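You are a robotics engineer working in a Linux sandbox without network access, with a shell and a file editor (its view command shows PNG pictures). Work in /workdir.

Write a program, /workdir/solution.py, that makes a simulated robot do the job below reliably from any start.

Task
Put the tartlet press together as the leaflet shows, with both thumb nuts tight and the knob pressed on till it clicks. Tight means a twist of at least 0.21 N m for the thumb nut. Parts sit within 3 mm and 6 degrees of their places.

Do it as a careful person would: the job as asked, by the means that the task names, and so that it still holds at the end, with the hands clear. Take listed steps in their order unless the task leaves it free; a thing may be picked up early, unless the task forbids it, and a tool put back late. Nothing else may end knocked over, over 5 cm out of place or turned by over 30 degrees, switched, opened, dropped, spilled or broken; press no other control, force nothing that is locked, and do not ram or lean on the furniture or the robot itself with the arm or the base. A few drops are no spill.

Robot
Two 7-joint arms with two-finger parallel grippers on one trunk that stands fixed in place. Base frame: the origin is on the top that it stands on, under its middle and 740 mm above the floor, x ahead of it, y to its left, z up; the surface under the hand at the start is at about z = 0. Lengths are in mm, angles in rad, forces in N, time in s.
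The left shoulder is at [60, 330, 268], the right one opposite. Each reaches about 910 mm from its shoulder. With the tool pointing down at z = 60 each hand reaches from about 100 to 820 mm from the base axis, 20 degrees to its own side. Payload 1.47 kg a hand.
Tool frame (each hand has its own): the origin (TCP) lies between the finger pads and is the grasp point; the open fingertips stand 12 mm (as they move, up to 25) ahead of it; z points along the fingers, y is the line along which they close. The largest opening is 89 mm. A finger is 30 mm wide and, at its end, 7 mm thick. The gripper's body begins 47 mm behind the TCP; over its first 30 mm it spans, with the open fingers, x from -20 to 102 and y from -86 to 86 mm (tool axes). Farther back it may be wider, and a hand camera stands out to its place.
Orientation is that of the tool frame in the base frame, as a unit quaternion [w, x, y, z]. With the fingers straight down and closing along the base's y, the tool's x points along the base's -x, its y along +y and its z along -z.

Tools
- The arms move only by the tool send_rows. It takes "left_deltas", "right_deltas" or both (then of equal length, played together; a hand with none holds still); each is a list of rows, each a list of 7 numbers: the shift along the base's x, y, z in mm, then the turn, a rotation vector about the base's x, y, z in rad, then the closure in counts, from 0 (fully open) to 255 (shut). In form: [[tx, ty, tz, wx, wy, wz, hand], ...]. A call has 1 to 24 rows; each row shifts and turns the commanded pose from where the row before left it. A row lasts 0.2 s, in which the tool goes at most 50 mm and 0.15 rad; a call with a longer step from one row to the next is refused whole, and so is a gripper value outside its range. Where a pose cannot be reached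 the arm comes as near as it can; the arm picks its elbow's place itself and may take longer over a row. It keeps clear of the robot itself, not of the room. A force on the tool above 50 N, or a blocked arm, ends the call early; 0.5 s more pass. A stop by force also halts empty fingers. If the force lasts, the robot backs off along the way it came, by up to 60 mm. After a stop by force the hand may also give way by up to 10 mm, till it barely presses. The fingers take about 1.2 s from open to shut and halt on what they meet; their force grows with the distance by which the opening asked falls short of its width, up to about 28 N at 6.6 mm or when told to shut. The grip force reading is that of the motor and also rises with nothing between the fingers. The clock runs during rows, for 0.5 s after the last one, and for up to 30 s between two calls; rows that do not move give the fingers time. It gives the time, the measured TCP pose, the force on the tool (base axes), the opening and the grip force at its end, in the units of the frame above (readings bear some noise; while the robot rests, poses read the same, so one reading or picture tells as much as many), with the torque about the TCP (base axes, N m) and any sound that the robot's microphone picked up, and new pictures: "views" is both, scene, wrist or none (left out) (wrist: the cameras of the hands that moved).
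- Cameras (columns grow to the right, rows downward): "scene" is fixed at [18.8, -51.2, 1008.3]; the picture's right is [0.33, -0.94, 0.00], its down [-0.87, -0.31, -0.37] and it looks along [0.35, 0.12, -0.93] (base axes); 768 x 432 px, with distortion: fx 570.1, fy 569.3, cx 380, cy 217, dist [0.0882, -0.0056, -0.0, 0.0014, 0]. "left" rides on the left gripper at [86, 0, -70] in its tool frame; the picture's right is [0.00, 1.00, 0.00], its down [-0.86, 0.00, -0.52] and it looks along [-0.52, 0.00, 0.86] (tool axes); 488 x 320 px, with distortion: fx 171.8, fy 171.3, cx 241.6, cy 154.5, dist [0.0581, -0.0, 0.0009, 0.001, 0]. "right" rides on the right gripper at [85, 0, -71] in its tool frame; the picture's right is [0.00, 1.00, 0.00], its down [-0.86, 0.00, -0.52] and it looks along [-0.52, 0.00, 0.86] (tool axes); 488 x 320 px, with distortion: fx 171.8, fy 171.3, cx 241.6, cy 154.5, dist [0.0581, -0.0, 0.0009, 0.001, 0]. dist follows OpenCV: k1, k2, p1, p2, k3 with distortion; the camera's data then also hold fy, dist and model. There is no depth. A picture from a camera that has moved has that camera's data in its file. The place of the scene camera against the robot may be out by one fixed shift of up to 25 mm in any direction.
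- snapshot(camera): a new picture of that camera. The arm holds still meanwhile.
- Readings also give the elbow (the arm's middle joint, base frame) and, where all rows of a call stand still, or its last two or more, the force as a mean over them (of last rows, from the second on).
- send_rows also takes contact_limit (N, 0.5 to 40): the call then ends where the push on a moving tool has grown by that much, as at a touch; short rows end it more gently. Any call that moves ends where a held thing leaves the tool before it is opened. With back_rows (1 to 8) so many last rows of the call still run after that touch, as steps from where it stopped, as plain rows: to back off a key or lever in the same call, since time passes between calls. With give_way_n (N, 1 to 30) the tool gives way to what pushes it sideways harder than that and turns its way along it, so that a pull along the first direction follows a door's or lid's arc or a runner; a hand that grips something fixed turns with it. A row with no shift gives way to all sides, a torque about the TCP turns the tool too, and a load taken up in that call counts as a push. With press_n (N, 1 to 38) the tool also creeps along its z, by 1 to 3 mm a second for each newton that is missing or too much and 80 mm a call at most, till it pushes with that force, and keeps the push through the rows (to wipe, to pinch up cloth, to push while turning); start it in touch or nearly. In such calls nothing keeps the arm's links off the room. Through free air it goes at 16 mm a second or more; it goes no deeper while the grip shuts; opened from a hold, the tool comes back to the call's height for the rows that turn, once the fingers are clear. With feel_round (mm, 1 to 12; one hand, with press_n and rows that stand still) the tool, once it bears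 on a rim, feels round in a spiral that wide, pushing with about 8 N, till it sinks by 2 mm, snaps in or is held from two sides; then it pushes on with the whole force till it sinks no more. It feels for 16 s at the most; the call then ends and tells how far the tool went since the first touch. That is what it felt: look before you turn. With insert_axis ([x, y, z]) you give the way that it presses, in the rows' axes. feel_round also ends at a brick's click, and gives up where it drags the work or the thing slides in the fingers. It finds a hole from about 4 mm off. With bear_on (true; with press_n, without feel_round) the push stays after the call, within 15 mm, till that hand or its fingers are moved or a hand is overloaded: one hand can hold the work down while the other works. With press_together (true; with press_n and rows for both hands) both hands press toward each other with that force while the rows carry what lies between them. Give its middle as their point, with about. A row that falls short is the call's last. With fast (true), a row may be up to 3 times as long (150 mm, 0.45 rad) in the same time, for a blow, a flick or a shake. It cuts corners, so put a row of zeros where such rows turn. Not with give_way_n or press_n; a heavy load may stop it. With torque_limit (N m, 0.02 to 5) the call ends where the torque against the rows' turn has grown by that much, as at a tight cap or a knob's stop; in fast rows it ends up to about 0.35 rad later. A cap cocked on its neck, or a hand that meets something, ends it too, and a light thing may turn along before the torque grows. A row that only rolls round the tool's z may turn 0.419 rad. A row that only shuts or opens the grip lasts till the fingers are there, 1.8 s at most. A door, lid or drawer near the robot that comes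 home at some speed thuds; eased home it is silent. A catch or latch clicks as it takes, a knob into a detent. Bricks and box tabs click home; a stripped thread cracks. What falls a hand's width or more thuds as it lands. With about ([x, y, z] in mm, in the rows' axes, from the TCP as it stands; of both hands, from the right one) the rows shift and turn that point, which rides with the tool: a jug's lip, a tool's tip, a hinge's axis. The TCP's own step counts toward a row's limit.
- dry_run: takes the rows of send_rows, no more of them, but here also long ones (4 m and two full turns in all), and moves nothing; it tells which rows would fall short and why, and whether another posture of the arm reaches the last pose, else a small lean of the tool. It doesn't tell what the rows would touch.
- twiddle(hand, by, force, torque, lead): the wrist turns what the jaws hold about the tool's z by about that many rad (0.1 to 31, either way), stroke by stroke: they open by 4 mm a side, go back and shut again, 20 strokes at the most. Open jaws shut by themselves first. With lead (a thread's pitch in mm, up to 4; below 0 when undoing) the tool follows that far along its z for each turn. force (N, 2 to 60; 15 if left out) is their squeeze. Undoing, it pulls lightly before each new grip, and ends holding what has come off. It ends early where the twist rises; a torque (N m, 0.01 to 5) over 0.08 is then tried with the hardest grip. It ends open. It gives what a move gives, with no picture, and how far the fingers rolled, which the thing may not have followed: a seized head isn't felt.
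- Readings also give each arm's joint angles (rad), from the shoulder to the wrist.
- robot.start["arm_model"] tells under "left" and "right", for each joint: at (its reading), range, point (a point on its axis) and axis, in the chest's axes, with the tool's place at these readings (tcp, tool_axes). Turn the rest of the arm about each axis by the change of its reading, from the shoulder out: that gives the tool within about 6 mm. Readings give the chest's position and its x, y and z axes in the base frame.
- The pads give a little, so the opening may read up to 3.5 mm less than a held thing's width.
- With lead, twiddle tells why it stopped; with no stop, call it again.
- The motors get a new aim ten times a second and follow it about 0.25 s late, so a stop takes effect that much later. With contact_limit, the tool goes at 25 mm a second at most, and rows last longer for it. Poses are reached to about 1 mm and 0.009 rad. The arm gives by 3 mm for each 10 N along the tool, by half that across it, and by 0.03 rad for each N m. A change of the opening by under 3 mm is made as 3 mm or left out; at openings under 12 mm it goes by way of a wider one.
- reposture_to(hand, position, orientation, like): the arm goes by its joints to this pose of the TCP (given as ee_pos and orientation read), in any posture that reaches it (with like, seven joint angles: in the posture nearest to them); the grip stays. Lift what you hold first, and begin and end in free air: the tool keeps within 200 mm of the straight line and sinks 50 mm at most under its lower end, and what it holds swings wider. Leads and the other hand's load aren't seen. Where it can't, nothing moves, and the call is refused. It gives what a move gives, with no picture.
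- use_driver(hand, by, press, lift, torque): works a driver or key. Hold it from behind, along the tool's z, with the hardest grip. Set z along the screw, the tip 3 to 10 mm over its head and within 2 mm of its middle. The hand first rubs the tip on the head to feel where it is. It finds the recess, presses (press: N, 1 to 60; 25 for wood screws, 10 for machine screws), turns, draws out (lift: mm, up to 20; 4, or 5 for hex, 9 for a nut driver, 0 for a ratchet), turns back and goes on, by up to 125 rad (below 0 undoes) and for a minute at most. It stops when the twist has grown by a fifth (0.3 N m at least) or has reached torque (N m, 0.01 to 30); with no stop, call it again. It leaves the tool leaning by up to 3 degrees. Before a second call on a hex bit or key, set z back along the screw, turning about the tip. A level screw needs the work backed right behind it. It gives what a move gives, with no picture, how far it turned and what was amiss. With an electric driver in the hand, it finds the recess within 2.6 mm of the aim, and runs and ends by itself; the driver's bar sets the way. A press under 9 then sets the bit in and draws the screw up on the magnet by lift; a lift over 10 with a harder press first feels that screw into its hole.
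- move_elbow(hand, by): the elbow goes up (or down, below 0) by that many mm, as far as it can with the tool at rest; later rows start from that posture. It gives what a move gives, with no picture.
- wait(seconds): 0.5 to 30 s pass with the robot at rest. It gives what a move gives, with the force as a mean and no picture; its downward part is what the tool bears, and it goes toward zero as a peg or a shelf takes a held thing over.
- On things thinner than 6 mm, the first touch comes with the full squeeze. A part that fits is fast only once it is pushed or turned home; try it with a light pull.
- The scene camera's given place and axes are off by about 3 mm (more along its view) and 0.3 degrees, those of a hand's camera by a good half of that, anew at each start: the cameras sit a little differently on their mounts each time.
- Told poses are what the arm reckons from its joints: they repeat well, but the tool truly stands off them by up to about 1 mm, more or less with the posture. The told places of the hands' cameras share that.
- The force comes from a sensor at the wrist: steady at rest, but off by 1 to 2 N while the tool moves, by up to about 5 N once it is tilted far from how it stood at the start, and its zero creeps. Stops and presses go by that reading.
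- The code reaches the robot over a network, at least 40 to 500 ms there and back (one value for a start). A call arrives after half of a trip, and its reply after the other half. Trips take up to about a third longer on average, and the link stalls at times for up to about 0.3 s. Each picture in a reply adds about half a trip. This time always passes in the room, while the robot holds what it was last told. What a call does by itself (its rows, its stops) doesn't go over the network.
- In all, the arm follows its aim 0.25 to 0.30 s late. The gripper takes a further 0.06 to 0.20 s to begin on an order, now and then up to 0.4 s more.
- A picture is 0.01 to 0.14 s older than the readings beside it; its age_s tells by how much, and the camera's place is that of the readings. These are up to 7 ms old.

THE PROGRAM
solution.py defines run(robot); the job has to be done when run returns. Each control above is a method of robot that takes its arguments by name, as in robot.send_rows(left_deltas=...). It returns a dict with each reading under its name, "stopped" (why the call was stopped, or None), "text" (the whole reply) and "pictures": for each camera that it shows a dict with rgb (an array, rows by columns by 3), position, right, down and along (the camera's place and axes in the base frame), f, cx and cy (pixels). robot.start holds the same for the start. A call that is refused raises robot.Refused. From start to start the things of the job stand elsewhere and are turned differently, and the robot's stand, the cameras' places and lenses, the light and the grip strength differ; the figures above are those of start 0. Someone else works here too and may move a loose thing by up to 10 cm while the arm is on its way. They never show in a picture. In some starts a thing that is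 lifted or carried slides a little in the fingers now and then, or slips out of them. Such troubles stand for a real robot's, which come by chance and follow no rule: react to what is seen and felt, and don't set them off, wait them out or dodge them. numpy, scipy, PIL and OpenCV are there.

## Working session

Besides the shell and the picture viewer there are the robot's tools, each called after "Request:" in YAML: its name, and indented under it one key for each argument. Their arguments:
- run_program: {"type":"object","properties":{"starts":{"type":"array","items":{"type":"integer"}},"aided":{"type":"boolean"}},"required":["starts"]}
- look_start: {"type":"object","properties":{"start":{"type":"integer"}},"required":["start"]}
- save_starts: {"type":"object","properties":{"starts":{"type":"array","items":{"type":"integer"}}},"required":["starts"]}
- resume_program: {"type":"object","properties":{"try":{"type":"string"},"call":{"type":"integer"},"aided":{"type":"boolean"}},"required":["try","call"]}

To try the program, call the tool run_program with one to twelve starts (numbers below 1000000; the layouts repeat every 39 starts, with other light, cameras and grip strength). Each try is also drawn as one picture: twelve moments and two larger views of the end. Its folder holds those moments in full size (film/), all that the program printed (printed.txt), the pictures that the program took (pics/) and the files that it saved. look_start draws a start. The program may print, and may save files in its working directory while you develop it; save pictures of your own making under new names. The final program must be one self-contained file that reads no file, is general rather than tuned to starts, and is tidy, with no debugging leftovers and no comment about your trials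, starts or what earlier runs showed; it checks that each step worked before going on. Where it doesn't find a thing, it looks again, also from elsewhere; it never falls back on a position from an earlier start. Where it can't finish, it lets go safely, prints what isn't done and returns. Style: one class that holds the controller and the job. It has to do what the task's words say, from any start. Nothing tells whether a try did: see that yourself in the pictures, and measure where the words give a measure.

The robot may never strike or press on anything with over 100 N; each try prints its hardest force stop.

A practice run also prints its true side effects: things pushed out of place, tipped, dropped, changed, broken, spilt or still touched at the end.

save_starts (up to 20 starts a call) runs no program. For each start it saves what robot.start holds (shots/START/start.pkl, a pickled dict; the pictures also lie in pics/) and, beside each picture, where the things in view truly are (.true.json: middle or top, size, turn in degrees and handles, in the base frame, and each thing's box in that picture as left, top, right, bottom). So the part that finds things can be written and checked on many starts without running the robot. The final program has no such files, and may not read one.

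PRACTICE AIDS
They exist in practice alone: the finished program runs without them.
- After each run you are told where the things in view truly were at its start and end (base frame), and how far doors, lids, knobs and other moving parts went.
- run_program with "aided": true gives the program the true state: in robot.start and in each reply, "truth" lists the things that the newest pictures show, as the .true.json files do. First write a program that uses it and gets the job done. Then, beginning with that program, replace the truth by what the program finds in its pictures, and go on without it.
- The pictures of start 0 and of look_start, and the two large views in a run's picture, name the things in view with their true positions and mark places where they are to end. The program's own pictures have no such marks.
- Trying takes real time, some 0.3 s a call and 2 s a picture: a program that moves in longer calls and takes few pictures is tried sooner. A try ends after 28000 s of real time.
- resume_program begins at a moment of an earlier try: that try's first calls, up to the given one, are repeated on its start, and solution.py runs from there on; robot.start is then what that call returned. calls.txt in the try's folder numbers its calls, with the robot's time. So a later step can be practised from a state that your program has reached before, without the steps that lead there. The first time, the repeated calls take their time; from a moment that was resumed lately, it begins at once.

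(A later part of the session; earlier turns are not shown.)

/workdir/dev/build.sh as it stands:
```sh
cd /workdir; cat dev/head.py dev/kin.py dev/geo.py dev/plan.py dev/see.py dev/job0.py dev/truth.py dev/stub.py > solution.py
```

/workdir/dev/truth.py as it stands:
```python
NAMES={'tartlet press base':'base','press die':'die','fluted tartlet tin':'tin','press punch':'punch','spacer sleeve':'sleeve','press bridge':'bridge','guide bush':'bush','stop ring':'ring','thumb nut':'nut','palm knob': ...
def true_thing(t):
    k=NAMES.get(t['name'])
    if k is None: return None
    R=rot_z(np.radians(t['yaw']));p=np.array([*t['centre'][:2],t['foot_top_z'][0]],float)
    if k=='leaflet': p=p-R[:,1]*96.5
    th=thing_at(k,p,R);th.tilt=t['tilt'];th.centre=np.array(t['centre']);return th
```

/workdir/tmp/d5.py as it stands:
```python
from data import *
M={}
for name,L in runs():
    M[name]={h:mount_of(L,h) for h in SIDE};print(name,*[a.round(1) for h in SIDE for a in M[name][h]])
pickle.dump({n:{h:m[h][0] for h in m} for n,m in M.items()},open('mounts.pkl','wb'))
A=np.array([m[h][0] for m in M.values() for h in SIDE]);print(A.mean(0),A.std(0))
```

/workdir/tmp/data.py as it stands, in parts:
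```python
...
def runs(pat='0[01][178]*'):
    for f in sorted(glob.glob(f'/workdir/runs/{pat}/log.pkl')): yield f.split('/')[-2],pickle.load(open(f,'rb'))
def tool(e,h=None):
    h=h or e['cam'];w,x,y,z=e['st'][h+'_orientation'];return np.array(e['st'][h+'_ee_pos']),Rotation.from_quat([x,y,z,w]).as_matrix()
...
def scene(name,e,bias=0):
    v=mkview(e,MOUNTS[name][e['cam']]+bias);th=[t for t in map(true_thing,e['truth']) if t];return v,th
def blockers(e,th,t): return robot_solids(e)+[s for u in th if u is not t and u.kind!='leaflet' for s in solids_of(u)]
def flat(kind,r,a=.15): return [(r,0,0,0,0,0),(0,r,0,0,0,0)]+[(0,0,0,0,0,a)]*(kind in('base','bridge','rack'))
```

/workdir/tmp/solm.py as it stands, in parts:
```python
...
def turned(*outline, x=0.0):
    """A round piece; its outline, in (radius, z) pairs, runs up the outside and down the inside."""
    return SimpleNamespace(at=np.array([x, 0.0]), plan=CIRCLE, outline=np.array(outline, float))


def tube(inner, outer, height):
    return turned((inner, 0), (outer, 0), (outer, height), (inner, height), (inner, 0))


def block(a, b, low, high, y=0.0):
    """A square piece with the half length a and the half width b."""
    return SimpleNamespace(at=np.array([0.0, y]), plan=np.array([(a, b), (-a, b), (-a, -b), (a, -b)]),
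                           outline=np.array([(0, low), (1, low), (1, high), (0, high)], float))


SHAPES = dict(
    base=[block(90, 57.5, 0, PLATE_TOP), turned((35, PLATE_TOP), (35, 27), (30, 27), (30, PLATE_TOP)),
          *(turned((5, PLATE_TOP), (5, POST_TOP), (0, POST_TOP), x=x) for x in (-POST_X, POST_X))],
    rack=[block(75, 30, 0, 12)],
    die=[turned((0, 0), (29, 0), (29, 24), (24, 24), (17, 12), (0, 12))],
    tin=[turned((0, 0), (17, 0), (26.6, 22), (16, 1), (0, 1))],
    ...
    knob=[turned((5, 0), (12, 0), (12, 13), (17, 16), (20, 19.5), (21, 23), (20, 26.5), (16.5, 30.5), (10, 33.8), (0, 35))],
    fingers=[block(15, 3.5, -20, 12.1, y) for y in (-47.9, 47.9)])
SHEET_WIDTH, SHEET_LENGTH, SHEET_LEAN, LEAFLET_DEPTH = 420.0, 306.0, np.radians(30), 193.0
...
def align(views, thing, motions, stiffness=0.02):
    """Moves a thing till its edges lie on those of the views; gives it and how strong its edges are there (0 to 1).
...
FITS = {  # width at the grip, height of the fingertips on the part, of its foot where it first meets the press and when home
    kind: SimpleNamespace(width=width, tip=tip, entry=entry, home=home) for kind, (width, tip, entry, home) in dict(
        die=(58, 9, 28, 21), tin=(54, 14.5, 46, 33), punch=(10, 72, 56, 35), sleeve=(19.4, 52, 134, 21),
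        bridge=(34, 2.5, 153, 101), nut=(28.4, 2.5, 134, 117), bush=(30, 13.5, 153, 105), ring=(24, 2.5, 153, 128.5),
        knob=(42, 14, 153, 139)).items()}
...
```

```bash
cd /workdir; sed -i 's/fingers=\[block(15, 3.5, -20, 12.1, y)/fingers=[block(15, 3.5, -21, 10.4, y)/' dev/geo.py; sh dev/build.sh; cp solution.py tmp/solm.py; cd tmp; python d5.py | tail -1; cat > d7.py <<'E'
from data import *
import solm,collections
V=collections.defaultdict(list)
for name,L in runs('011_start[13][370]*'):
    for e in L:
        if e['tag'].startswith('pick'): k=e['tag'].split()[1]
        elif e['tag'] in('press die','press tin','fitted die'): k='base'
        else: continue
        p,R=tool(e);v,th=scene(name,e,np.array([.4,0,0]));del v.rays;v.colour=v.colour.astype(np.float16)
        for k in [k]+['rack']*(k=='sleeve'):
            c=[t for t in th if t.kind==k]
            if not c or len(V[k])>=8 or k not in sys.argv[1:]: continue
            t=min(c,key=lambda t:norm(t.p-p))
            if k in('base','rack') or (p-t.p)[2]-FITS[k].tip<90: 
                w=SimpleNamespace(**vars(v));w.blockers=[s for s in blockers(e,th,t) if norm(s.centre-p)<200];V[k].append((w,align([w],t,flat(k,4,.04))[0]))
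F=dict(base=(lambda a,b,h,r,s,z,q,H:[block(a,b,0,h),turned((r,h),(r,z),(s,z),(s,h)),*(turned((q,h),(q,H),(0,H),x=x) for x in(-62,62))],[90,57.5,21,35,30,27,5,133]),
 rack=(lambda a,b,h:[block(a,b,0,h)],[75,30,12]),
 die=(lambda r,h,s:[turned((0,0),(r,0),(r,h),(s,h),(17,12),(0,12))],[29,24,24]),
 tin=(lambda r,h,f:[turned((0,0),(f,0),(r,h),(f-1,1),(0,1))],[26.6,22,17]),
 punch=(lambda r,a,b,H,q:[turned((0,0),(15,0),(r,a),(r,b),(q,b),(q,H-3),(q-2,H),(0,H))],[24,20,28,117,5]),
 sleeve=(lambda *a:[tube(*a)],[6,9.7,80]),nut=(lambda *a:[tube(*a)],[5,14.2,14]),ring=(lambda *a:[tube(*a)],[5.5,12,10.5]),
 bridge=(lambda a,b,h,r,s:[block(a,b,0,h),*(turned((r+1,h),(r,h),(r,0),(r+1,0),x=x) for x,r in((-62,r),(0,s),(62,r)))],[79,17,16,5.8,9.5]),
 bush=(lambda i,r,z,h:[turned((i,0),(9,0),(9,z),(r,z),(r,h),(i,h),(i,0))],[5.8,15,12,24]),
 knob=(lambda r,z,u,d,n:[turned((5,0),(n,0),(n,z-d),*[(r*np.cos(a),z+(u if a>0 else d*1.2)*np.sin(a)) for a in(-.65,-.3,0,.3,.65,1.05,np.pi/2)])],[21,23,12,10,12]))
for k in sys.argv[1:]:
    f,x=F[k];x=np.array(x,float);x0=x.copy()
    def ev(x):
        solm.SHAPES[k]=f(*x);return np.mean([align([v],t,flat(k,2,.02)[:2])[1] for v,t in V[k]])
    best=q0=ev(x)
    for step in(1,.4):
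        for i in range(len(x)):
            for s in(step,-step):
                for _ in range(4):
                    y=x.copy();y[i]+=s;q=ev(y)
                    if q<=best+.0005: break
                    best,x=q,y
    print(k,len(V[k]),x0,'->',x.round(1),round(q0,3),round(best,3),flush=True)
E
export OMP_NUM_THREADS=1 OPENBLAS_NUM_THREADS=1; (python d7.py base rack die tin punch > m1.txt 2>&1 &); python d7.py sleeve nut ring bridge bush knob; sleep 20; cat m1.txt
```

```text
[ 83.67337778   0.2154     -69.79922222] [1.35407085 0.94889552 1.63863071]
sleeve 8 [ 6.   9.7 80. ] -> [ 6.   9.3 79.4] 0.624 0.64
nut 8 [ 5.  14.2 14. ] -> [ 4.4 14.2 13. ] 0.68 0.689
ring 6 [ 5.5 12.  10.5] -> [ 5.5 12.   9.5] 0.725 0.732
bridge 6 [79.  17.  16.   5.8  9.5] -> [78.4 17.  15.   5.8  9.5] 0.704 0.738
bush 6 [ 5.8 15.  12.  24. ] -> [ 5.4 15.  12.2 22.6] 0.713 0.729
knob 6 [21. 23. 12. 10. 12.] -> [21.6 22.  14.4 14.4 11. ] 0.673 0.726
base 8 [ 90.   57.5  21.   35.   30.   27.    5.  133. ] -> [ 89.   56.5  19.   30.2  30.   27.    5.  132. ] 0.591 0.659
rack 8 [75. 30. 12.] -> [74.  29.4 10.6] 0.461 0.487
die 7 [29. 24. 24.] -> [27.6 25.  24. ] 0.642 0.651
tin 6 [26.6 22.  17. ] -> [27. 22. 17.] 0.615 0.617
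punch 6 [ 24.  20.  28. 117.   5.] -> [ 24.   18.   28.6 115.4   4.6] 0.607 0.629
```

```bash
cd /workdir; ls; ls dev tmp | head -100; wc -l dev/*.py; cat dev/build.sh; cat dev/head.py dev/kin.py
```

```text
dev
pics
runs
shots
solution.py
start0
tmp
dev:
build.sh
camlib.py
geo.py
head.py
job0.py
kin.py
kin0.py
mock.py
ov.py
plan.py
see.py
show.sh
stub.py
truth.py
xbase.py

tmp:
a.png
aided008.py
aided011.py
allt.pkl
b.png
col.py
cs.py
d1.py
d2.py
d3.py
d4.py
d5.py
d6.py
d7.py
data.py
dbg.py
feas.py
feas2.py
k.py
leaf0.png
lf.py
lib.py
m1.txt
m2.txt
map.png
map.py
mast.py
mock.txt
mounts.pkl
noroute31.pkl
noroute9.pkl
probe.pkl
probe.py
probe2.py
probe3.py
sheet.py
sheet0.png
sheet10.png
sheet20.png
sheet30.png
sl.py
solm.py
stall.py
stat.py
z1.py
   22 dev/camlib.py
  152 dev/geo.py
   11 dev/head.py
  515 dev/job0.py
   97 dev/kin.py
   32 dev/kin0.py
   65 dev/mock.py
   26 dev/ov.py
   88 dev/plan.py
  118 dev/see.py
  110 dev/stub.py
    7 dev/truth.py
   32 dev/xbase.py
 1275 total
cd /workdir; cat dev/head.py dev/kin.py dev/geo.py dev/plan.py dev/see.py dev/job0.py dev/truth.py dev/stub.py > solution.py
"""Puts the tartlet press together, with the hand cameras for eyes and the wrist force for touch."""
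from types import SimpleNamespace

import cv2
import numpy as np
from numpy.linalg import norm
from scipy import ndimage
from scipy.optimize import least_squares
from scipy.spatial.distance import cdist
from scipy.spatial.transform import Rotation

SIDE = {'left': -1.0, 'right': 1.0}
SHOULDER = {'left': np.array([60.0, 330.0, 268.0]), 'right': np.array([60.0, -330.0, 268.0])}
LINK_STEP = np.array([(0, 0, 0), (0, 0, 0), (0, 0, 0), (52.5, 0, 293), (-77.5, 0, 342.5), (0, 0, 0), (-76, 0, 97)])
TOOL_LENGTH = 149.8
JOINT_LOW = np.array([-3.054, -2.024, -3.054, 0.4, -3.054, -1.658, -3.054])  # the elbow is straight at 0.4
JOINT_HIGH = np.array([3.054, 2.059, 3.054, 3.159, 3.054, 3.106, 3.054])
JOINT_SWEEP = np.array([600, 600, 400, 450, 250, 300, 100])  # about how many mm a radian of each joint moves the hand
HALF_TURN = np.diag([-1.0, -1.0, 1.0])


def rot_z(a):
    c, s, o = np.cos(a), np.sin(a), np.zeros_like(a, float)
    return np.stack([c, -s, o, s, c, o, o, o, o + 1], -1).reshape(np.shape(a) + (3, 3))


def rot_y(a):
    c, s, o = np.cos(a), np.sin(a), np.zeros_like(a, float)
    return np.stack([c, o, s, o, o + 1, o, -s, o, c], -1).reshape(np.shape(a) + (3, 3))


def transposed(R):
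    return np.swapaxes(R, -1, -2)


def apply(R, v):
    return (R @ np.asarray(v, float)[..., None])[..., 0]


def wrap(a, period=2 * np.pi):
    return (a + period / 2) % period - period / 2


def pointing_down(yaw, lean=0.0):
    """Tool axes with the fingers down and the camera on the side `yaw`; `lean` tips the fingers toward it."""
    return rot_z(yaw) @ np.diag([1.0, -1.0, -1.0]) @ rot_y(lean)


def link_frames(hand, q):
    """Origins and axes of the seven links and of the tool, for joint angles of shape (..., 7)."""
    q = np.asarray(q, float)
    origin = np.broadcast_to(SHOULDER[hand], q.shape[:-1] + (3,))
    axes, frames = np.eye(3), []
    for i in range(7):
        origin = origin + apply(axes, LINK_STEP[i])
        axes = axes @ (rot_y(q[..., i]) if i % 2 else rot_z(SIDE[hand] * q[..., i]))
        frames.append((origin, axes))
    return frames + [(origin + TOOL_LENGTH * axes[..., 2], axes @ HALF_TURN)]


def postures(hand, p, R, last):
    """All joint angles that put the tool at (p, R) with the last joint at `last`, and the index of their pose."""
    side = SIDE[hand]
    R6 = R @ HALF_TURN @ rot_z(-side * last)
    d = p - apply(R6, LINK_STEP[6] + [0, 0, TOOL_LENGTH]) - SHOULDER[hand]
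    upper, fore = LINK_STEP[3], LINK_STEP[4]
    with np.errstate(invalid='ignore'):
        bend = np.arccos(((d * d).sum(-1) - upper @ upper - fore @ fore) / (2 * norm(upper) * norm(fore)))
        q4 = bend + np.arctan2(upper[0], upper[2]) - np.arctan2(fore[0], fore[2])
        d4, d6 = apply(rot_y(-q4), upper) + fore, apply(transposed(R6), d)
        spread = np.arccos(d4[:, 2] / np.hypot(d6[:, 0], d6[:, 2]))
    found = []
    for sign in (1, -1):
        q6 = wrap(sign * spread - np.arctan2(d6[:, 0], d6[:, 2]))
        d5 = apply(rot_y(q6), d6)
        q5 = np.arctan2(d4[:, 1], d4[:, 0]) - np.arctan2(d5[:, 1], d5[:, 0])
        R3 = R6 @ rot_y(-q6) @ rot_z(-q5) @ rot_y(-q4)
        q1, q3 = np.arctan2(R3[:, 1, 2], R3[:, 0, 2]), np.arctan2(R3[:, 2, 1], -R3[:, 2, 0])
        q2 = np.arccos(np.clip(R3[:, 2, 2], -1, 1))
        for flip in (0, 1):
            found.append(np.stack([wrap(side * q1 + flip * np.pi), q2 * (1 - 2 * flip), wrap(side * q3 + flip * np.pi),
                                   q4, wrap(side * q5), q6, last], -1))
    q, index = np.concatenate(found), np.tile(np.arange(len(last)), 4)
    inside = joint_room(q) > 0
    return q[inside], index[inside]


def joint_room(q):
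    return np.minimum(q - JOINT_LOW, JOINT_HIGH - q).min(-1)


def follow(hand, q, p, R, steps=6):
    """The joint angles on a straight tool path to (p, R), moved as little as can be, as the arm does it."""
    p0, R0 = link_frames(hand, q)[7]
    turn = Rotation.from_matrix(R @ transposed(R0)).as_rotvec()
    path = []
    for k in np.linspace(0, 1, steps + 1)[1:]:
        aim_p, aim_R = p0 + k * (p - p0), Rotation.from_rotvec(k * turn).as_matrix() @ R0
        for _ in range(2):
            frames = link_frames(hand, q)
            tool_p, tool_R = frames[7]
            axis = np.stack([f[1][..., 1] if i % 2 else SIDE[hand] * f[1][..., 2] for i, f in enumerate(frames[:7])], -2)
            arm = tool_p[..., None, :] - np.stack([f[0] for f in frames[:7]], -2)
            J = np.concatenate([np.cross(axis, arm) / 300, axis], -1)
            miss = np.concatenate([(aim_p - tool_p) / 300, Rotation.from_matrix(aim_R @ transposed(tool_R)).as_rotvec()], -1)
            q = q + apply(J, np.linalg.solve(transposed(J) @ J + 1e-4 * np.eye(6), miss[..., None])[..., 0])
        path.append(q)
    return np.stack(path, -2)
```

```bash
cd /workdir; cat dev/geo.py
```

```text
# Shapes of the robot and of the things (mm)

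UP = np.array([0.0, 0.0, 1.0])
OTHER = {'left': 'right', 'right': 'left'}
ARM_BALLS = np.array([  # link, x, y, z, radius, for the right arm
    (0, 0, 0, 0, 50), (0, 0, 45, 0, 50), (1, 0, 85, 0, 50), (1, 0, 85, 55, 48), (1, 0, 60, 105, 48), (1, 0, 0, 120, 48),
    (1, 0, 0, 175, 48), (2, 0, 0, 230, 48), (2, 20, 0, 275, 48), (2, 52, -10, 293, 46), (3, 0, -55, 0, 46),
    (3, 0, -92, 0, 42), (3, -38, -92, 35, 42), (3, -70, -85, 70, 42), (3, -77, -40, 75, 44), (3, -77, 0, 85, 44),
    (3, -77, 0, 135, 44), (4, 0, 0, -155, 44), (4, 0, -30, -115, 36), (4, 0, -60, -85, 28), (4, 0, -65, -45, 28),
    (4, 0, -50, 0, 38), (5, 0, 0, 0, 40), (5, -40, 0, 0, 44), (5, -76, 0, -10, 40), (5, -76, 0, 35, 39),
    (5, -76, 0, 75, 39)])
PALM_BALLS = np.array([  # x, y, z, radius in the tool frame
    (0, 0, -67, 25), (0, 30, -67, 25), (0, -30, -67, 25), (0, 14, -100, 39), (0, -14, -100, 39), (0, 0, -135, 42),
    (-38, 0, -98, 27), (93, 0, -80, 25), (72, 0, -98, 15), (52, 0, -110, 15)])
FINGER_BALLS = np.array([  # the same from the inner edge of a fingertip
    (-10, 4, -5, 5.5), (0, 4, -5, 5.5), (10, 4, -5, 5.5), (-9, 6, -17, 7), (9, 6, -17, 7), (-8, 6, -30, 8),
    (8, 6, -30, 8), (0, 10, -46, 17), (0, 26, -58, 13), (0, 35, -72, 14)])
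POST_X, POST_TOP, PLATE_TOP = 62.0, 133.0, 21.0
CIRCLE = np.c_[np.cos(np.arange(32) * np.pi / 16), np.sin(np.arange(32) * np.pi / 16)]


def turned(*outline, x=0.0):
    """A round piece; its outline, in (radius, z) pairs, runs up the outside and down the inside."""
    return SimpleNamespace(at=np.array([x, 0.0]), plan=CIRCLE, outline=np.array(outline, float))


def tube(inner, outer, height):
    return turned((inner, 0), (outer, 0), (outer, height), (inner, height), (inner, 0))


def block(a, b, low, high, y=0.0):
    """A square piece with the half length a and the half width b."""
    return SimpleNamespace(at=np.array([0.0, y]), plan=np.array([(a, b), (-a, b), (-a, -b), (a, -b)]),
                           outline=np.array([(0, low), (1, low), (1, high), (0, high)], float))


SHAPES = dict(
    base=[block(90, 57.5, 0, PLATE_TOP), turned((35, PLATE_TOP), (35, 27), (30, 27), (30, PLATE_TOP)),
          *(turned((5, PLATE_TOP), (5, POST_TOP), (0, POST_TOP), x=x) for x in (-POST_X, POST_X))],
    rack=[block(75, 30, 0, 12)],
    die=[turned((0, 0), (29, 0), (29, 24), (24, 24), (17, 12), (0, 12))],
    tin=[turned((0, 0), (17, 0), (26.6, 22), (16, 1), (0, 1))],
    punch=[turned((0, 0), (15, 0), (24, 20), (24, 28), (5, 28), (5, 114), (3, 117), (0, 117))],
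    sleeve=[tube(6, 9.7, 80)],
    bridge=[block(79, 17, 0, 16), *(turned((r + 1, 16), (r, 16), (r, 0), (r + 1, 0), x=x)
                                    for x, r in ((-POST_X, 5.8), (0, 9.5), (POST_X, 5.8)))],
    nut=[tube(5, 14.2, 14)],
    bush=[turned((5.8, 0), (9, 0), (9, 12), (15, 12), (15, 24), (5.8, 24), (5.8, 0))],
    ring=[tube(5.5, 12, 10.5)],
    knob=[turned((5, 0), (12, 0), (12, 13), (17, 16), (20, 19.5), (21, 23), (20, 26.5), (16.5, 30.5), (10, 33.8), (0, 35))],
    fingers=[block(15, 3.5, -21, 10.4, y) for y in (-47.9, 47.9)])
SHEET_WIDTH, SHEET_LENGTH, SHEET_LEAN, LEAFLET_DEPTH = 420.0, 306.0, np.radians(30), 193.0


def solid(centre, half, axes=np.eye(3), rounded=0, pad=0.0, below=False):
    """A box or, with two or three of its axes rounded, a cylinder or a ball.

    The arms keep `pad` away from it; one that lies `below` the shoulders counts only from the elbow on."""
    return SimpleNamespace(centre=np.asarray(centre, float), half=np.asarray(half, float), axes=axes, rounded=rounded,
                           pad=pad, below=below)


def pillar(x, y, radius, low, high, pad=0.0, below=False):
    return solid((x, y, (low + high) / 2), (radius, radius, (high - low) / 2), rounded=2, pad=pad, below=below)


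BODY_MARGIN = 25.0  # the arms' controller keeps this far from the robot's own body
TRUNK = [pillar(0, 0, 50, 0, 45, 6), pillar(0, 0, 40, 45, 97), solid((0, 0, 106), (72, 27, 9)), solid((-80, 0, 113), (37, 37, 17)),
         solid((-78, 0, 415), (20, 20, 310), rot_y(-0.254), 2, 10), pillar(-135, 0, 100, 690, 910, BODY_MARGIN)]
TRUNK += [pillar(x, y, 64, 0, 14, BODY_MARGIN) for x, y, _ in SHOULDER.values()]
TRUNK += [solid((x - 62, y, 40), (28, 35, 30), pad=BODY_MARGIN) for x, y, _ in SHOULDER.values()]
TRUNK += [pillar(x, y, 50, 0, z, BODY_MARGIN, below=True) for x, y, z in SHOULDER.values()]


def solids_of(thing, slim=False):
    """Boxes and cylinders that hold a thing or, if slim, lie just within it."""
    found = []
    for piece in SHAPES[thing.kind]:
        for a, b in zip(piece.outline, piece.outline[1:]):
            cuts = np.linspace(a, b, 2 + int(abs(b[0] - a[0]) / 3) * slim) if b[1] > a[1] else []
            for (r0, z0), (r1, z1) in zip(cuts, cuts[1:]):
                half = np.r_[(min if slim else max)(r0, r1) * piece.plan.max(0), (z1 - z0) / 2] - 0.4 * slim
                found.append(solid(thing.p + thing.R @ (*piece.at, (z0 + z1) / 2), half, thing.R, 2 * (piece.plan is CIRCLE)))
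    return found


def balls_of(thing):
    """Balls that cover a thing."""
    balls = []
    for s in solids_of(thing):
        long = 2 if s.rounded else 0
        girth = s.half[0] if s.rounded else norm(s.half[1:])
        count = int(np.ceil(s.half[long] / max(girth, 8) * 1.5))
        step = s.half[long] / count
        balls += [(*(s.centre + s.axes[:, long] * (2 * k + 1 - count) * step), np.hypot(girth, step)) for k in range(count)]
    return np.array(balls)


def fingertip(opening):
    """How far the fingertips stand ahead of the TCP."""
    return np.interp(opening, (0, 18.8, 32.8, 46.8, 60.8, 74.8, 88.8), (24.4, 25.1, 24.7, 23.3, 20.7, 17.0, 12.1))


def hand_balls(opening):
    finger = FINGER_BALLS + (0, opening / 2, fingertip(opening), 0)
    return np.vstack([PALM_BALLS, finger, finger * (1, -1, 1, 1)])


def arm_balls(hand, q, tool_balls):
    """Centres (..., n, 3), radii and link numbers of the balls of an arm and of those that ride on its tool."""
    frames = link_frames(hand, q)
    links = np.r_[ARM_BALLS[:, 0], np.full(len(tool_balls), 7)]
    balls = np.vstack([ARM_BALLS[:, 1:] * (1, SIDE[hand], 1, 1), tool_balls])
    centres = [frames[k][0][..., None, :] + balls[links == k, :3] @ transposed(frames[k][1]) for k in np.unique(links)]
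    return np.concatenate(centres, -2), balls[:, 3], links


def gaps(solids, centres, radii, far=80.0):
    """The gap between each ball and the solid nearest to it, up to `far`."""
    points, radii = centres.reshape(-1, 3), np.broadcast_to(radii, centres.shape[:-1]).ravel()
    gap, lengths = np.full(len(points), far), (points * points).sum(-1)
    for s in solids:
        near = np.flatnonzero(lengths - 2 * points @ s.centre + s.centre @ s.centre < (norm(s.half) + s.pad + far + 50) ** 2)
        q = np.abs((points[near] - s.centre) @ s.axes)
        q[:, :s.rounded] = norm(q[:, :s.rounded], axis=1, keepdims=True)
        q = (q - s.half)[:, max(s.rounded - 1, 0):]
        distance = norm(np.maximum(q, 0), axis=1) + np.minimum(q.max(1), 0)
        gap[near] = np.minimum(gap[near], distance - s.pad - radii[near])
    return gap.reshape(centres.shape[:-1])


def arm_clearance(hand, q, tool_balls, solids):
    """The least gap between an arm and the solids, the table or itself; links are given more room than the hand."""
    centres, radii, links = arm_balls(hand, q, tool_balls)
    gap, outer = gaps([s for s in solids if not s.below], centres, radii), links >= 3
    gap[..., outer] = np.minimum(gap[..., outer], gaps([s for s in solids if s.below], centres[..., outer, :], radii[outer]))
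    gap = np.minimum(gap, np.where(radii > 20, centres[..., 2] - radii, np.inf)) - np.where(links < 7, 10, 0)
    a, b = np.nonzero((links[:, None] + 3 <= links) & (radii > 12))
    own = norm(centres[..., a, :] - centres[..., b, :], axis=-1) - radii[a] - radii[b] - BODY_MARGIN * (links[a] == 0)
    return np.minimum(gap.min(-1), 2 * own.min(-1))


def leaflet_solid(leaflet, pad):
    """The leaflet as a slab behind its sheet; its place is the middle of its front edge, its y points to its back."""
    axes = leaflet.R @ Rotation.from_rotvec((-SHEET_LEAN, 0, 0)).as_matrix()
    return solid(leaflet.p + axes @ (0, 80, SHEET_LENGTH / 2), (SHEET_WIDTH / 2, 80, SHEET_LENGTH / 2), axes, pad=pad)


def thing_at(kind, p, R=np.eye(3)):
    return SimpleNamespace(kind=kind, p=np.array(p, float), R=np.array(R, float))
```

```bash
cd /workdir; cat dev/plan.py dev/see.py
```

```text
# Planning

def approaches(hand, p, R, opening, solids, least, most):
    """Postures from which the hand can go straight down to one of the poses (p, R), over `least` to `most` mm."""
    balls = hand_balls(opening)
    rises = np.r_[np.linspace(0, least, int(least // 45) + 2), np.arange(least + 40, most + 20, 40)]
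    needed = int(least // 45) + 2
    line = p[:, None] + np.linspace(0, least, 12)[:, None] * UP
    room = gaps(solids, line[:, :, None] + (balls[:, :3] @ transposed(R))[:, None], balls[:, 3]).min((1, 2))
    pose = np.repeat(np.flatnonzero(room > 0.5), 24)
    q, index = postures(hand, p[pose], R[pose], np.resize(np.linspace(-2.76, 2.76, 24), len(pose)))
    pose = pose[index]
    gap = arm_clearance(hand, q, PALM_BALLS, solids)
    keep = (gap > 0) & (joint_room(q) > 0.12)
    q, pose, gap = q[keep], pose[keep], gap[keep]
    top, rise, slack, going = q.copy(), np.zeros(len(q)), joint_room(q), np.arange(len(q))
    for k, height in enumerate(rises[1:], 1):
        if not len(going):
            break
        aim = p[pose[going]] + height * UP
        step = follow(hand, top[going], aim, R[pose[going]], 1)[:, 0]
        free = arm_clearance(hand, step, PALM_BALLS if k < needed else balls, solids)
        good = ((free > (0 if k < needed else np.minimum(gap[going], 15))) & (joint_room(step) > 0.12)
                & (np.abs(step - top[going]).max(-1) < 0.45) & (norm(link_frames(hand, step)[7][0] - aim, axis=-1) < 1.5))
        going = going[good]
        top[going], rise[going] = step[good], height
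        gap[going], slack[going] = np.minimum(gap[going], free[good]), np.minimum(slack[going], joint_room(step[good]))
    elbow = link_frames(hand, q)[3][0][:, 2]
    cost = 8 / (room[pose] + 2) + 25 / (gap + 6) + 0.25 / slack + (most - rise) / 150 - elbow / 250 + 0.3 / q[:, 3]
    cost += 0.1 * np.abs(q[:, [2, 4]]).sum(1) + (q[:, 5] < 0.2)
    return [SimpleNamespace(hand=hand, p=p[pose[i]], R=R[pose[i]], q=q[i], top=top[i], rise=rise[i], cost=cost[i])
            for i in np.flatnonzero(rise >= least)]


def free_turn(hand, q, pivot, opening, solids, way):
    """How far each posture can swing its hand about an upright axis through `pivot`; `way` is -1 for clockwise."""
    q, angle, going = q.copy(), np.zeros(len(q)), np.arange(len(q))
    (p, R), balls = link_frames(hand, q)[7], hand_balls(opening) - (0, 0, 4, 0)
    for turn in np.arange(0.2, 5.7, 0.2):
        if len(going):
            swing = rot_z(way * turn)
            q[going] = follow(hand, q[going], pivot + (p[going] - pivot) @ swing.T, swing @ R[going], 1)[:, 0]
            going = going[(arm_clearance(hand, q[going], balls, solids) > 3) & (joint_room(q[going]) > 0.25)]
            angle[going] = turn
    return angle


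def route(hand, start, goal, balls, solids, random):
    """Postures that lead from start to goal by straight joint moves, or None. Grows a tree from each end."""
    ends = np.array([start, goal])
    allowed = np.minimum(arm_clearance(hand, ends, balls, solids), 20) - 2

    def advance(a, b):
        """The farthest posture on the way from a to b that can be got to, and whether it is b."""
        q = np.linspace(a, b, int(norm((b - a) * JOINT_SWEEP) / 16) + 3)[1:]
        need = np.minimum((allowed + 25 * norm(q[:, None] - ends, axis=-1)).min(-1), 20)
        blocked = np.flatnonzero(arm_clearance(hand, q, balls, solids) < need)
        return (b, True) if not len(blocked) else (q[blocked[0] - 3] if blocked[0] > 2 else None, False)

    def grow(tree, aim):
        path = min(tree, key=lambda path: norm((path[-1] - aim) * JOINT_SWEEP))
        q, there = advance(path[-1], aim)
        if q is None:
            return None, False
        tree.append(path + [q])
        return tree[-1], there

    if advance(start, goal)[1]:
        return [goal]
    trees = [[start]], [[goal]]
    for k in range(700):
        aim = start + random.uniform() * (goal - start) + random.normal(0, min(0.25 + k / 100, 1.3), 7)
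        first = grow(trees[k % 2], np.clip(aim, JOINT_LOW + 0.15, JOINT_HIGH - 0.15))[0]
        second, met = grow(trees[1 - k % 2], first[-1]) if first else (None, False)
        if met:
            path = (first + second[-2::-1])[::1 - 2 * (k % 2)]
            break
    else:
        return None
    for _ in range(4):
        dense, path = [path[0]] + [q for a, b in zip(path, path[1:]) for q in np.linspace(a, b, 5)[1:]], [path[-1]]
        while len(dense) > 1:
            keep = next((i for i, q in enumerate(dense[:-2]) if advance(path[-1], q)[1]), len(dense) - 2)
            path.append(dense[keep])
            dense = dense[:keep + 1]
    return path[1:]


# Pictures

def view_of(picture, eye):
    """A picture made ready for use, taken from the point `eye`.

    Its colours are logarithms (red over green, blue over green, green) less those of the wooden table;
    its edges are the products of its gradients, at twice its size."""
    rgb = picture['rgb'].astype(np.float32)
    soft = cv2.GaussianBlur(rgb, (0, 0), 0.7)
    colour = np.log(soft + 6) @ np.float32([(1, 0, 0), (-1, -1, 1), (0, 1, 0)])
    warmth = colour[..., 0] - colour[..., 1]
    wooden = (warmth > 0.27) & (warmth < 0.75) & (colour[..., 2] > 4) & (colour[..., 0] < 0.35)
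    opposed = cv2.resize(soft, None, fx=2, fy=2, interpolation=cv2.INTER_CUBIC) @ np.float32([(0.3, 1.5, 0), (0.4, -1.5, -1.5), (0.3, 0, 1.5)])
    light = cv2.resize(cv2.GaussianBlur(rgb.max(-1), (0, 0), 8) + 30, None, fx=2, fy=2)[..., None]
    across, down = (cv2.Sobel(opposed, -1, *order, scale=0.25) / light for order in ((1, 0), (0, 1)))
    matrix = np.array([(picture['f'], 0, picture['cx']), (0, picture['fy'], picture['cy']), (0, 0, 1)])
    axes, dist = np.array([picture['right'], picture['down'], picture['along']], float), np.array(picture['dist'], float)
    pixels = np.float32(np.indices(warmth.shape)[::-1]).reshape(2, -1).T
    rays = np.c_[cv2.undistortPoints(pixels[:, None], matrix, dist)[:, 0], np.ones(len(pixels))] @ axes
    return SimpleNamespace(eye=eye, axes=axes, matrix=matrix, dist=dist,
                           rays=np.float32(rays).reshape(rgb.shape), colour=colour - np.median(colour[wooden | ~wooden.any()], 0),
                           edges=np.stack([(a * b).sum(-1) for a, b in ((across, across), (across, down), (down, down))], -1))


def project(view, points):
    """Pixels of points; those behind the camera come out far off the picture."""
    x, y, z = np.moveaxis((points - view.eye) @ view.axes.T, -1, 0)
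    z = np.maximum(z, 0.2 * np.hypot(x, y) + 1e-6)
    x, y, (k1, k2, p1, p2, _) = x / z, y / z, view.dist
    r = x * x + y * y
    grown = 1 + r * k1 + np.minimum(r, 4) ** 2 * k2
    bent = np.stack([x * grown + 2 * p1 * x * y + p2 * (r + 2 * x * x), y * grown + 2 * p2 * x * y + p1 * (r + 2 * y * y)], -1)
    return bent * np.diag(view.matrix)[:2] + view.matrix[:2, 2]


def sample(image, pixels):
    """The image at pixels of shape (rows, columns, 2); zero off its edge."""
    return cv2.remap(image, np.float32(pixels), None, cv2.INTER_LINEAR)


def hidden(solids, eye, points):
    """Whether one of the solids lies between the eye and each point."""
    lines, blocked = points.reshape(-1, 3) - eye, np.zeros(points.shape[:-1], bool)
    lengths = (lines * lines).sum(1)
    for s in solids:
        middle, k = s.centre - eye, s.rounded
        along = np.maximum(lines @ middle, 0)
        near = np.flatnonzero(middle @ middle - along * along / lengths < s.half @ s.half)
        start, way = -middle @ s.axes, lines[near] @ s.axes + 1e-9
        mid, reach = -start / way, s.half / np.abs(way)
        if k:
            square = (way[:, :k] ** 2).sum(1, keepdims=True)
            mid[:, :k] = -(way[:, :k] @ start[:k])[:, None] / square
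            reach[:, :k] = np.sqrt(np.maximum(mid[:, :1] ** 2 - (start[:k] @ start[:k] - s.half[0] ** 2) / square, 0))
        blocked.flat[near] |= np.maximum((mid - reach).max(1), 0) < np.minimum((mid + reach).min(1), 1)
    return blocked


def edges_of(thing, eye, spacing):
    """Short stretches (n, 2, 3) of the creases and outlines of a thing that face the eye."""
    eye, stretches = (eye - thing.p) @ thing.R, []
    for piece in SHAPES[thing.kind]:
        radius, height = piece.outline.T[:, :, None, None]
        here = np.concatenate([radius * piece.plan + piece.at, height + 0 * piece.plan[:, :1]], -1)
        beside, slope = np.roll(here, -1, 1), np.diff(piece.outline, axis=0)
        normal = np.cross((beside - here)[:-1] + (beside - here)[1:], here[1:] - here[:-1])
        front = (normal * (eye - here[:-1])).sum(-1) > 0
        sharp = np.abs(wrap(np.diff(np.arctan2(slope[:, 1], slope[:, 0]))))[:, None] > 1
        rim = (front[:-1] != front[1:]) | (front[1:] & sharp)
        side = (front != np.roll(front, 1, 1)) | (front & (slope[:, 1:] > 0) & (piece.plan is not CIRCLE))
        for a, b in (*zip(here[1:-1][rim], beside[1:-1][rim]), *zip(here[:-1][side], here[1:][side])):
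            cuts = a + np.linspace(0, 1, int(norm(b - a) / spacing) + 2)[:, None] * (b - a)
            stretches.append(np.stack([cuts[:-1], cuts[1:]], 1))
    return thing.p + np.concatenate(stretches) @ thing.R.T


def edges_in(view, thing):
    """The edge points of a thing that show in a view, their normals and lengths there, and the share of them all that they are."""
    ends = edges_of(thing, view.eye, norm(thing.p - view.eye) / 50)
    ends = ends[~hidden(solids_of(thing, slim=True), view.eye, ends.mean(1))]
    points, pixels = ends.mean(1), project(view, ends)
    way = pixels[:, 1] - pixels[:, 0]
    length = norm(way, axis=1)
    shown = ((pixels > 2) & (pixels < np.array(view.colour.shape[1::-1]) - 3)).all((1, 2)) & (length > 1e-3)
    shown[shown] = ~hidden(view.blockers, view.eye, points[shown] + 0.004 * (view.eye - points[shown]))
    return points[shown], way[shown, ::-1] * (1, -1) / length[shown, None], length[shown], shown.mean()


def displaced(thing, motion):
    return thing_at(thing.kind, thing.p + motion[:3], Rotation.from_rotvec(motion[3:]).as_matrix() @ thing.R)


def align(views, thing, motions, stiffness=0.02):
    """Moves a thing till its edges lie on those of the views; gives it and how strong its edges are there (0 to 1).

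    Each of the motions, a shift and a turn, is the most that it may be moved that way."""
    motions, spent, span = np.array(motions, float), 0, np.ones(len(motions))
    for _ in range(3):
        seen = [(view, *edges_in(view, thing)[:3]) for view in views]
        seen = [(view, project(view, points), points, normal, length) for view, points, normal, length in seen if len(points) > 5]
        if not seen:
            return thing, 0.0
        flows = [np.array([project(view, points + 0.05 * (m[:3] + np.cross(m[3:], points - thing.p))) - pixels for m in motions]) * 20
                 for view, pixels, points, _, _ in seen]
        counts = np.clip(np.max([norm(flow, axis=2).mean(1) for flow in flows], 0) * span, 4, (40, 22, 9, 4)[len(motions) - 1])
        trials = np.stack(np.meshgrid(*(np.linspace(-s, s, 2 * int(c) + 1) for s, c in zip(span, counts))), -1).reshape(-1, len(span))
        score = 0
        for (view, pixels, _, normal, length), flow in zip(seen, flows):
            products = sample(view.edges, np.tensordot(np.float32(2 * trials), np.float32(flow), 1) + np.float32(2 * pixels + 0.5))
            weights = np.float32(np.c_[normal[:, 0] ** 2, 2 * normal.prod(1), normal[:, 1] ** 2])
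            strength = np.sqrt(np.abs(np.einsum('knc,nc->kn', products, weights)))
            score = score + (strength / (strength + 0.06)) @ length
        score /= sum(length.sum() for *_, length in seen)
        best = np.argmax(score - stiffness * ((spent + trials) ** 2).sum(1))
        thing, spent, span = displaced(thing, trials[best] @ motions), spent + trials[best], 1.3 * span / counts
    return thing, score[best]
```

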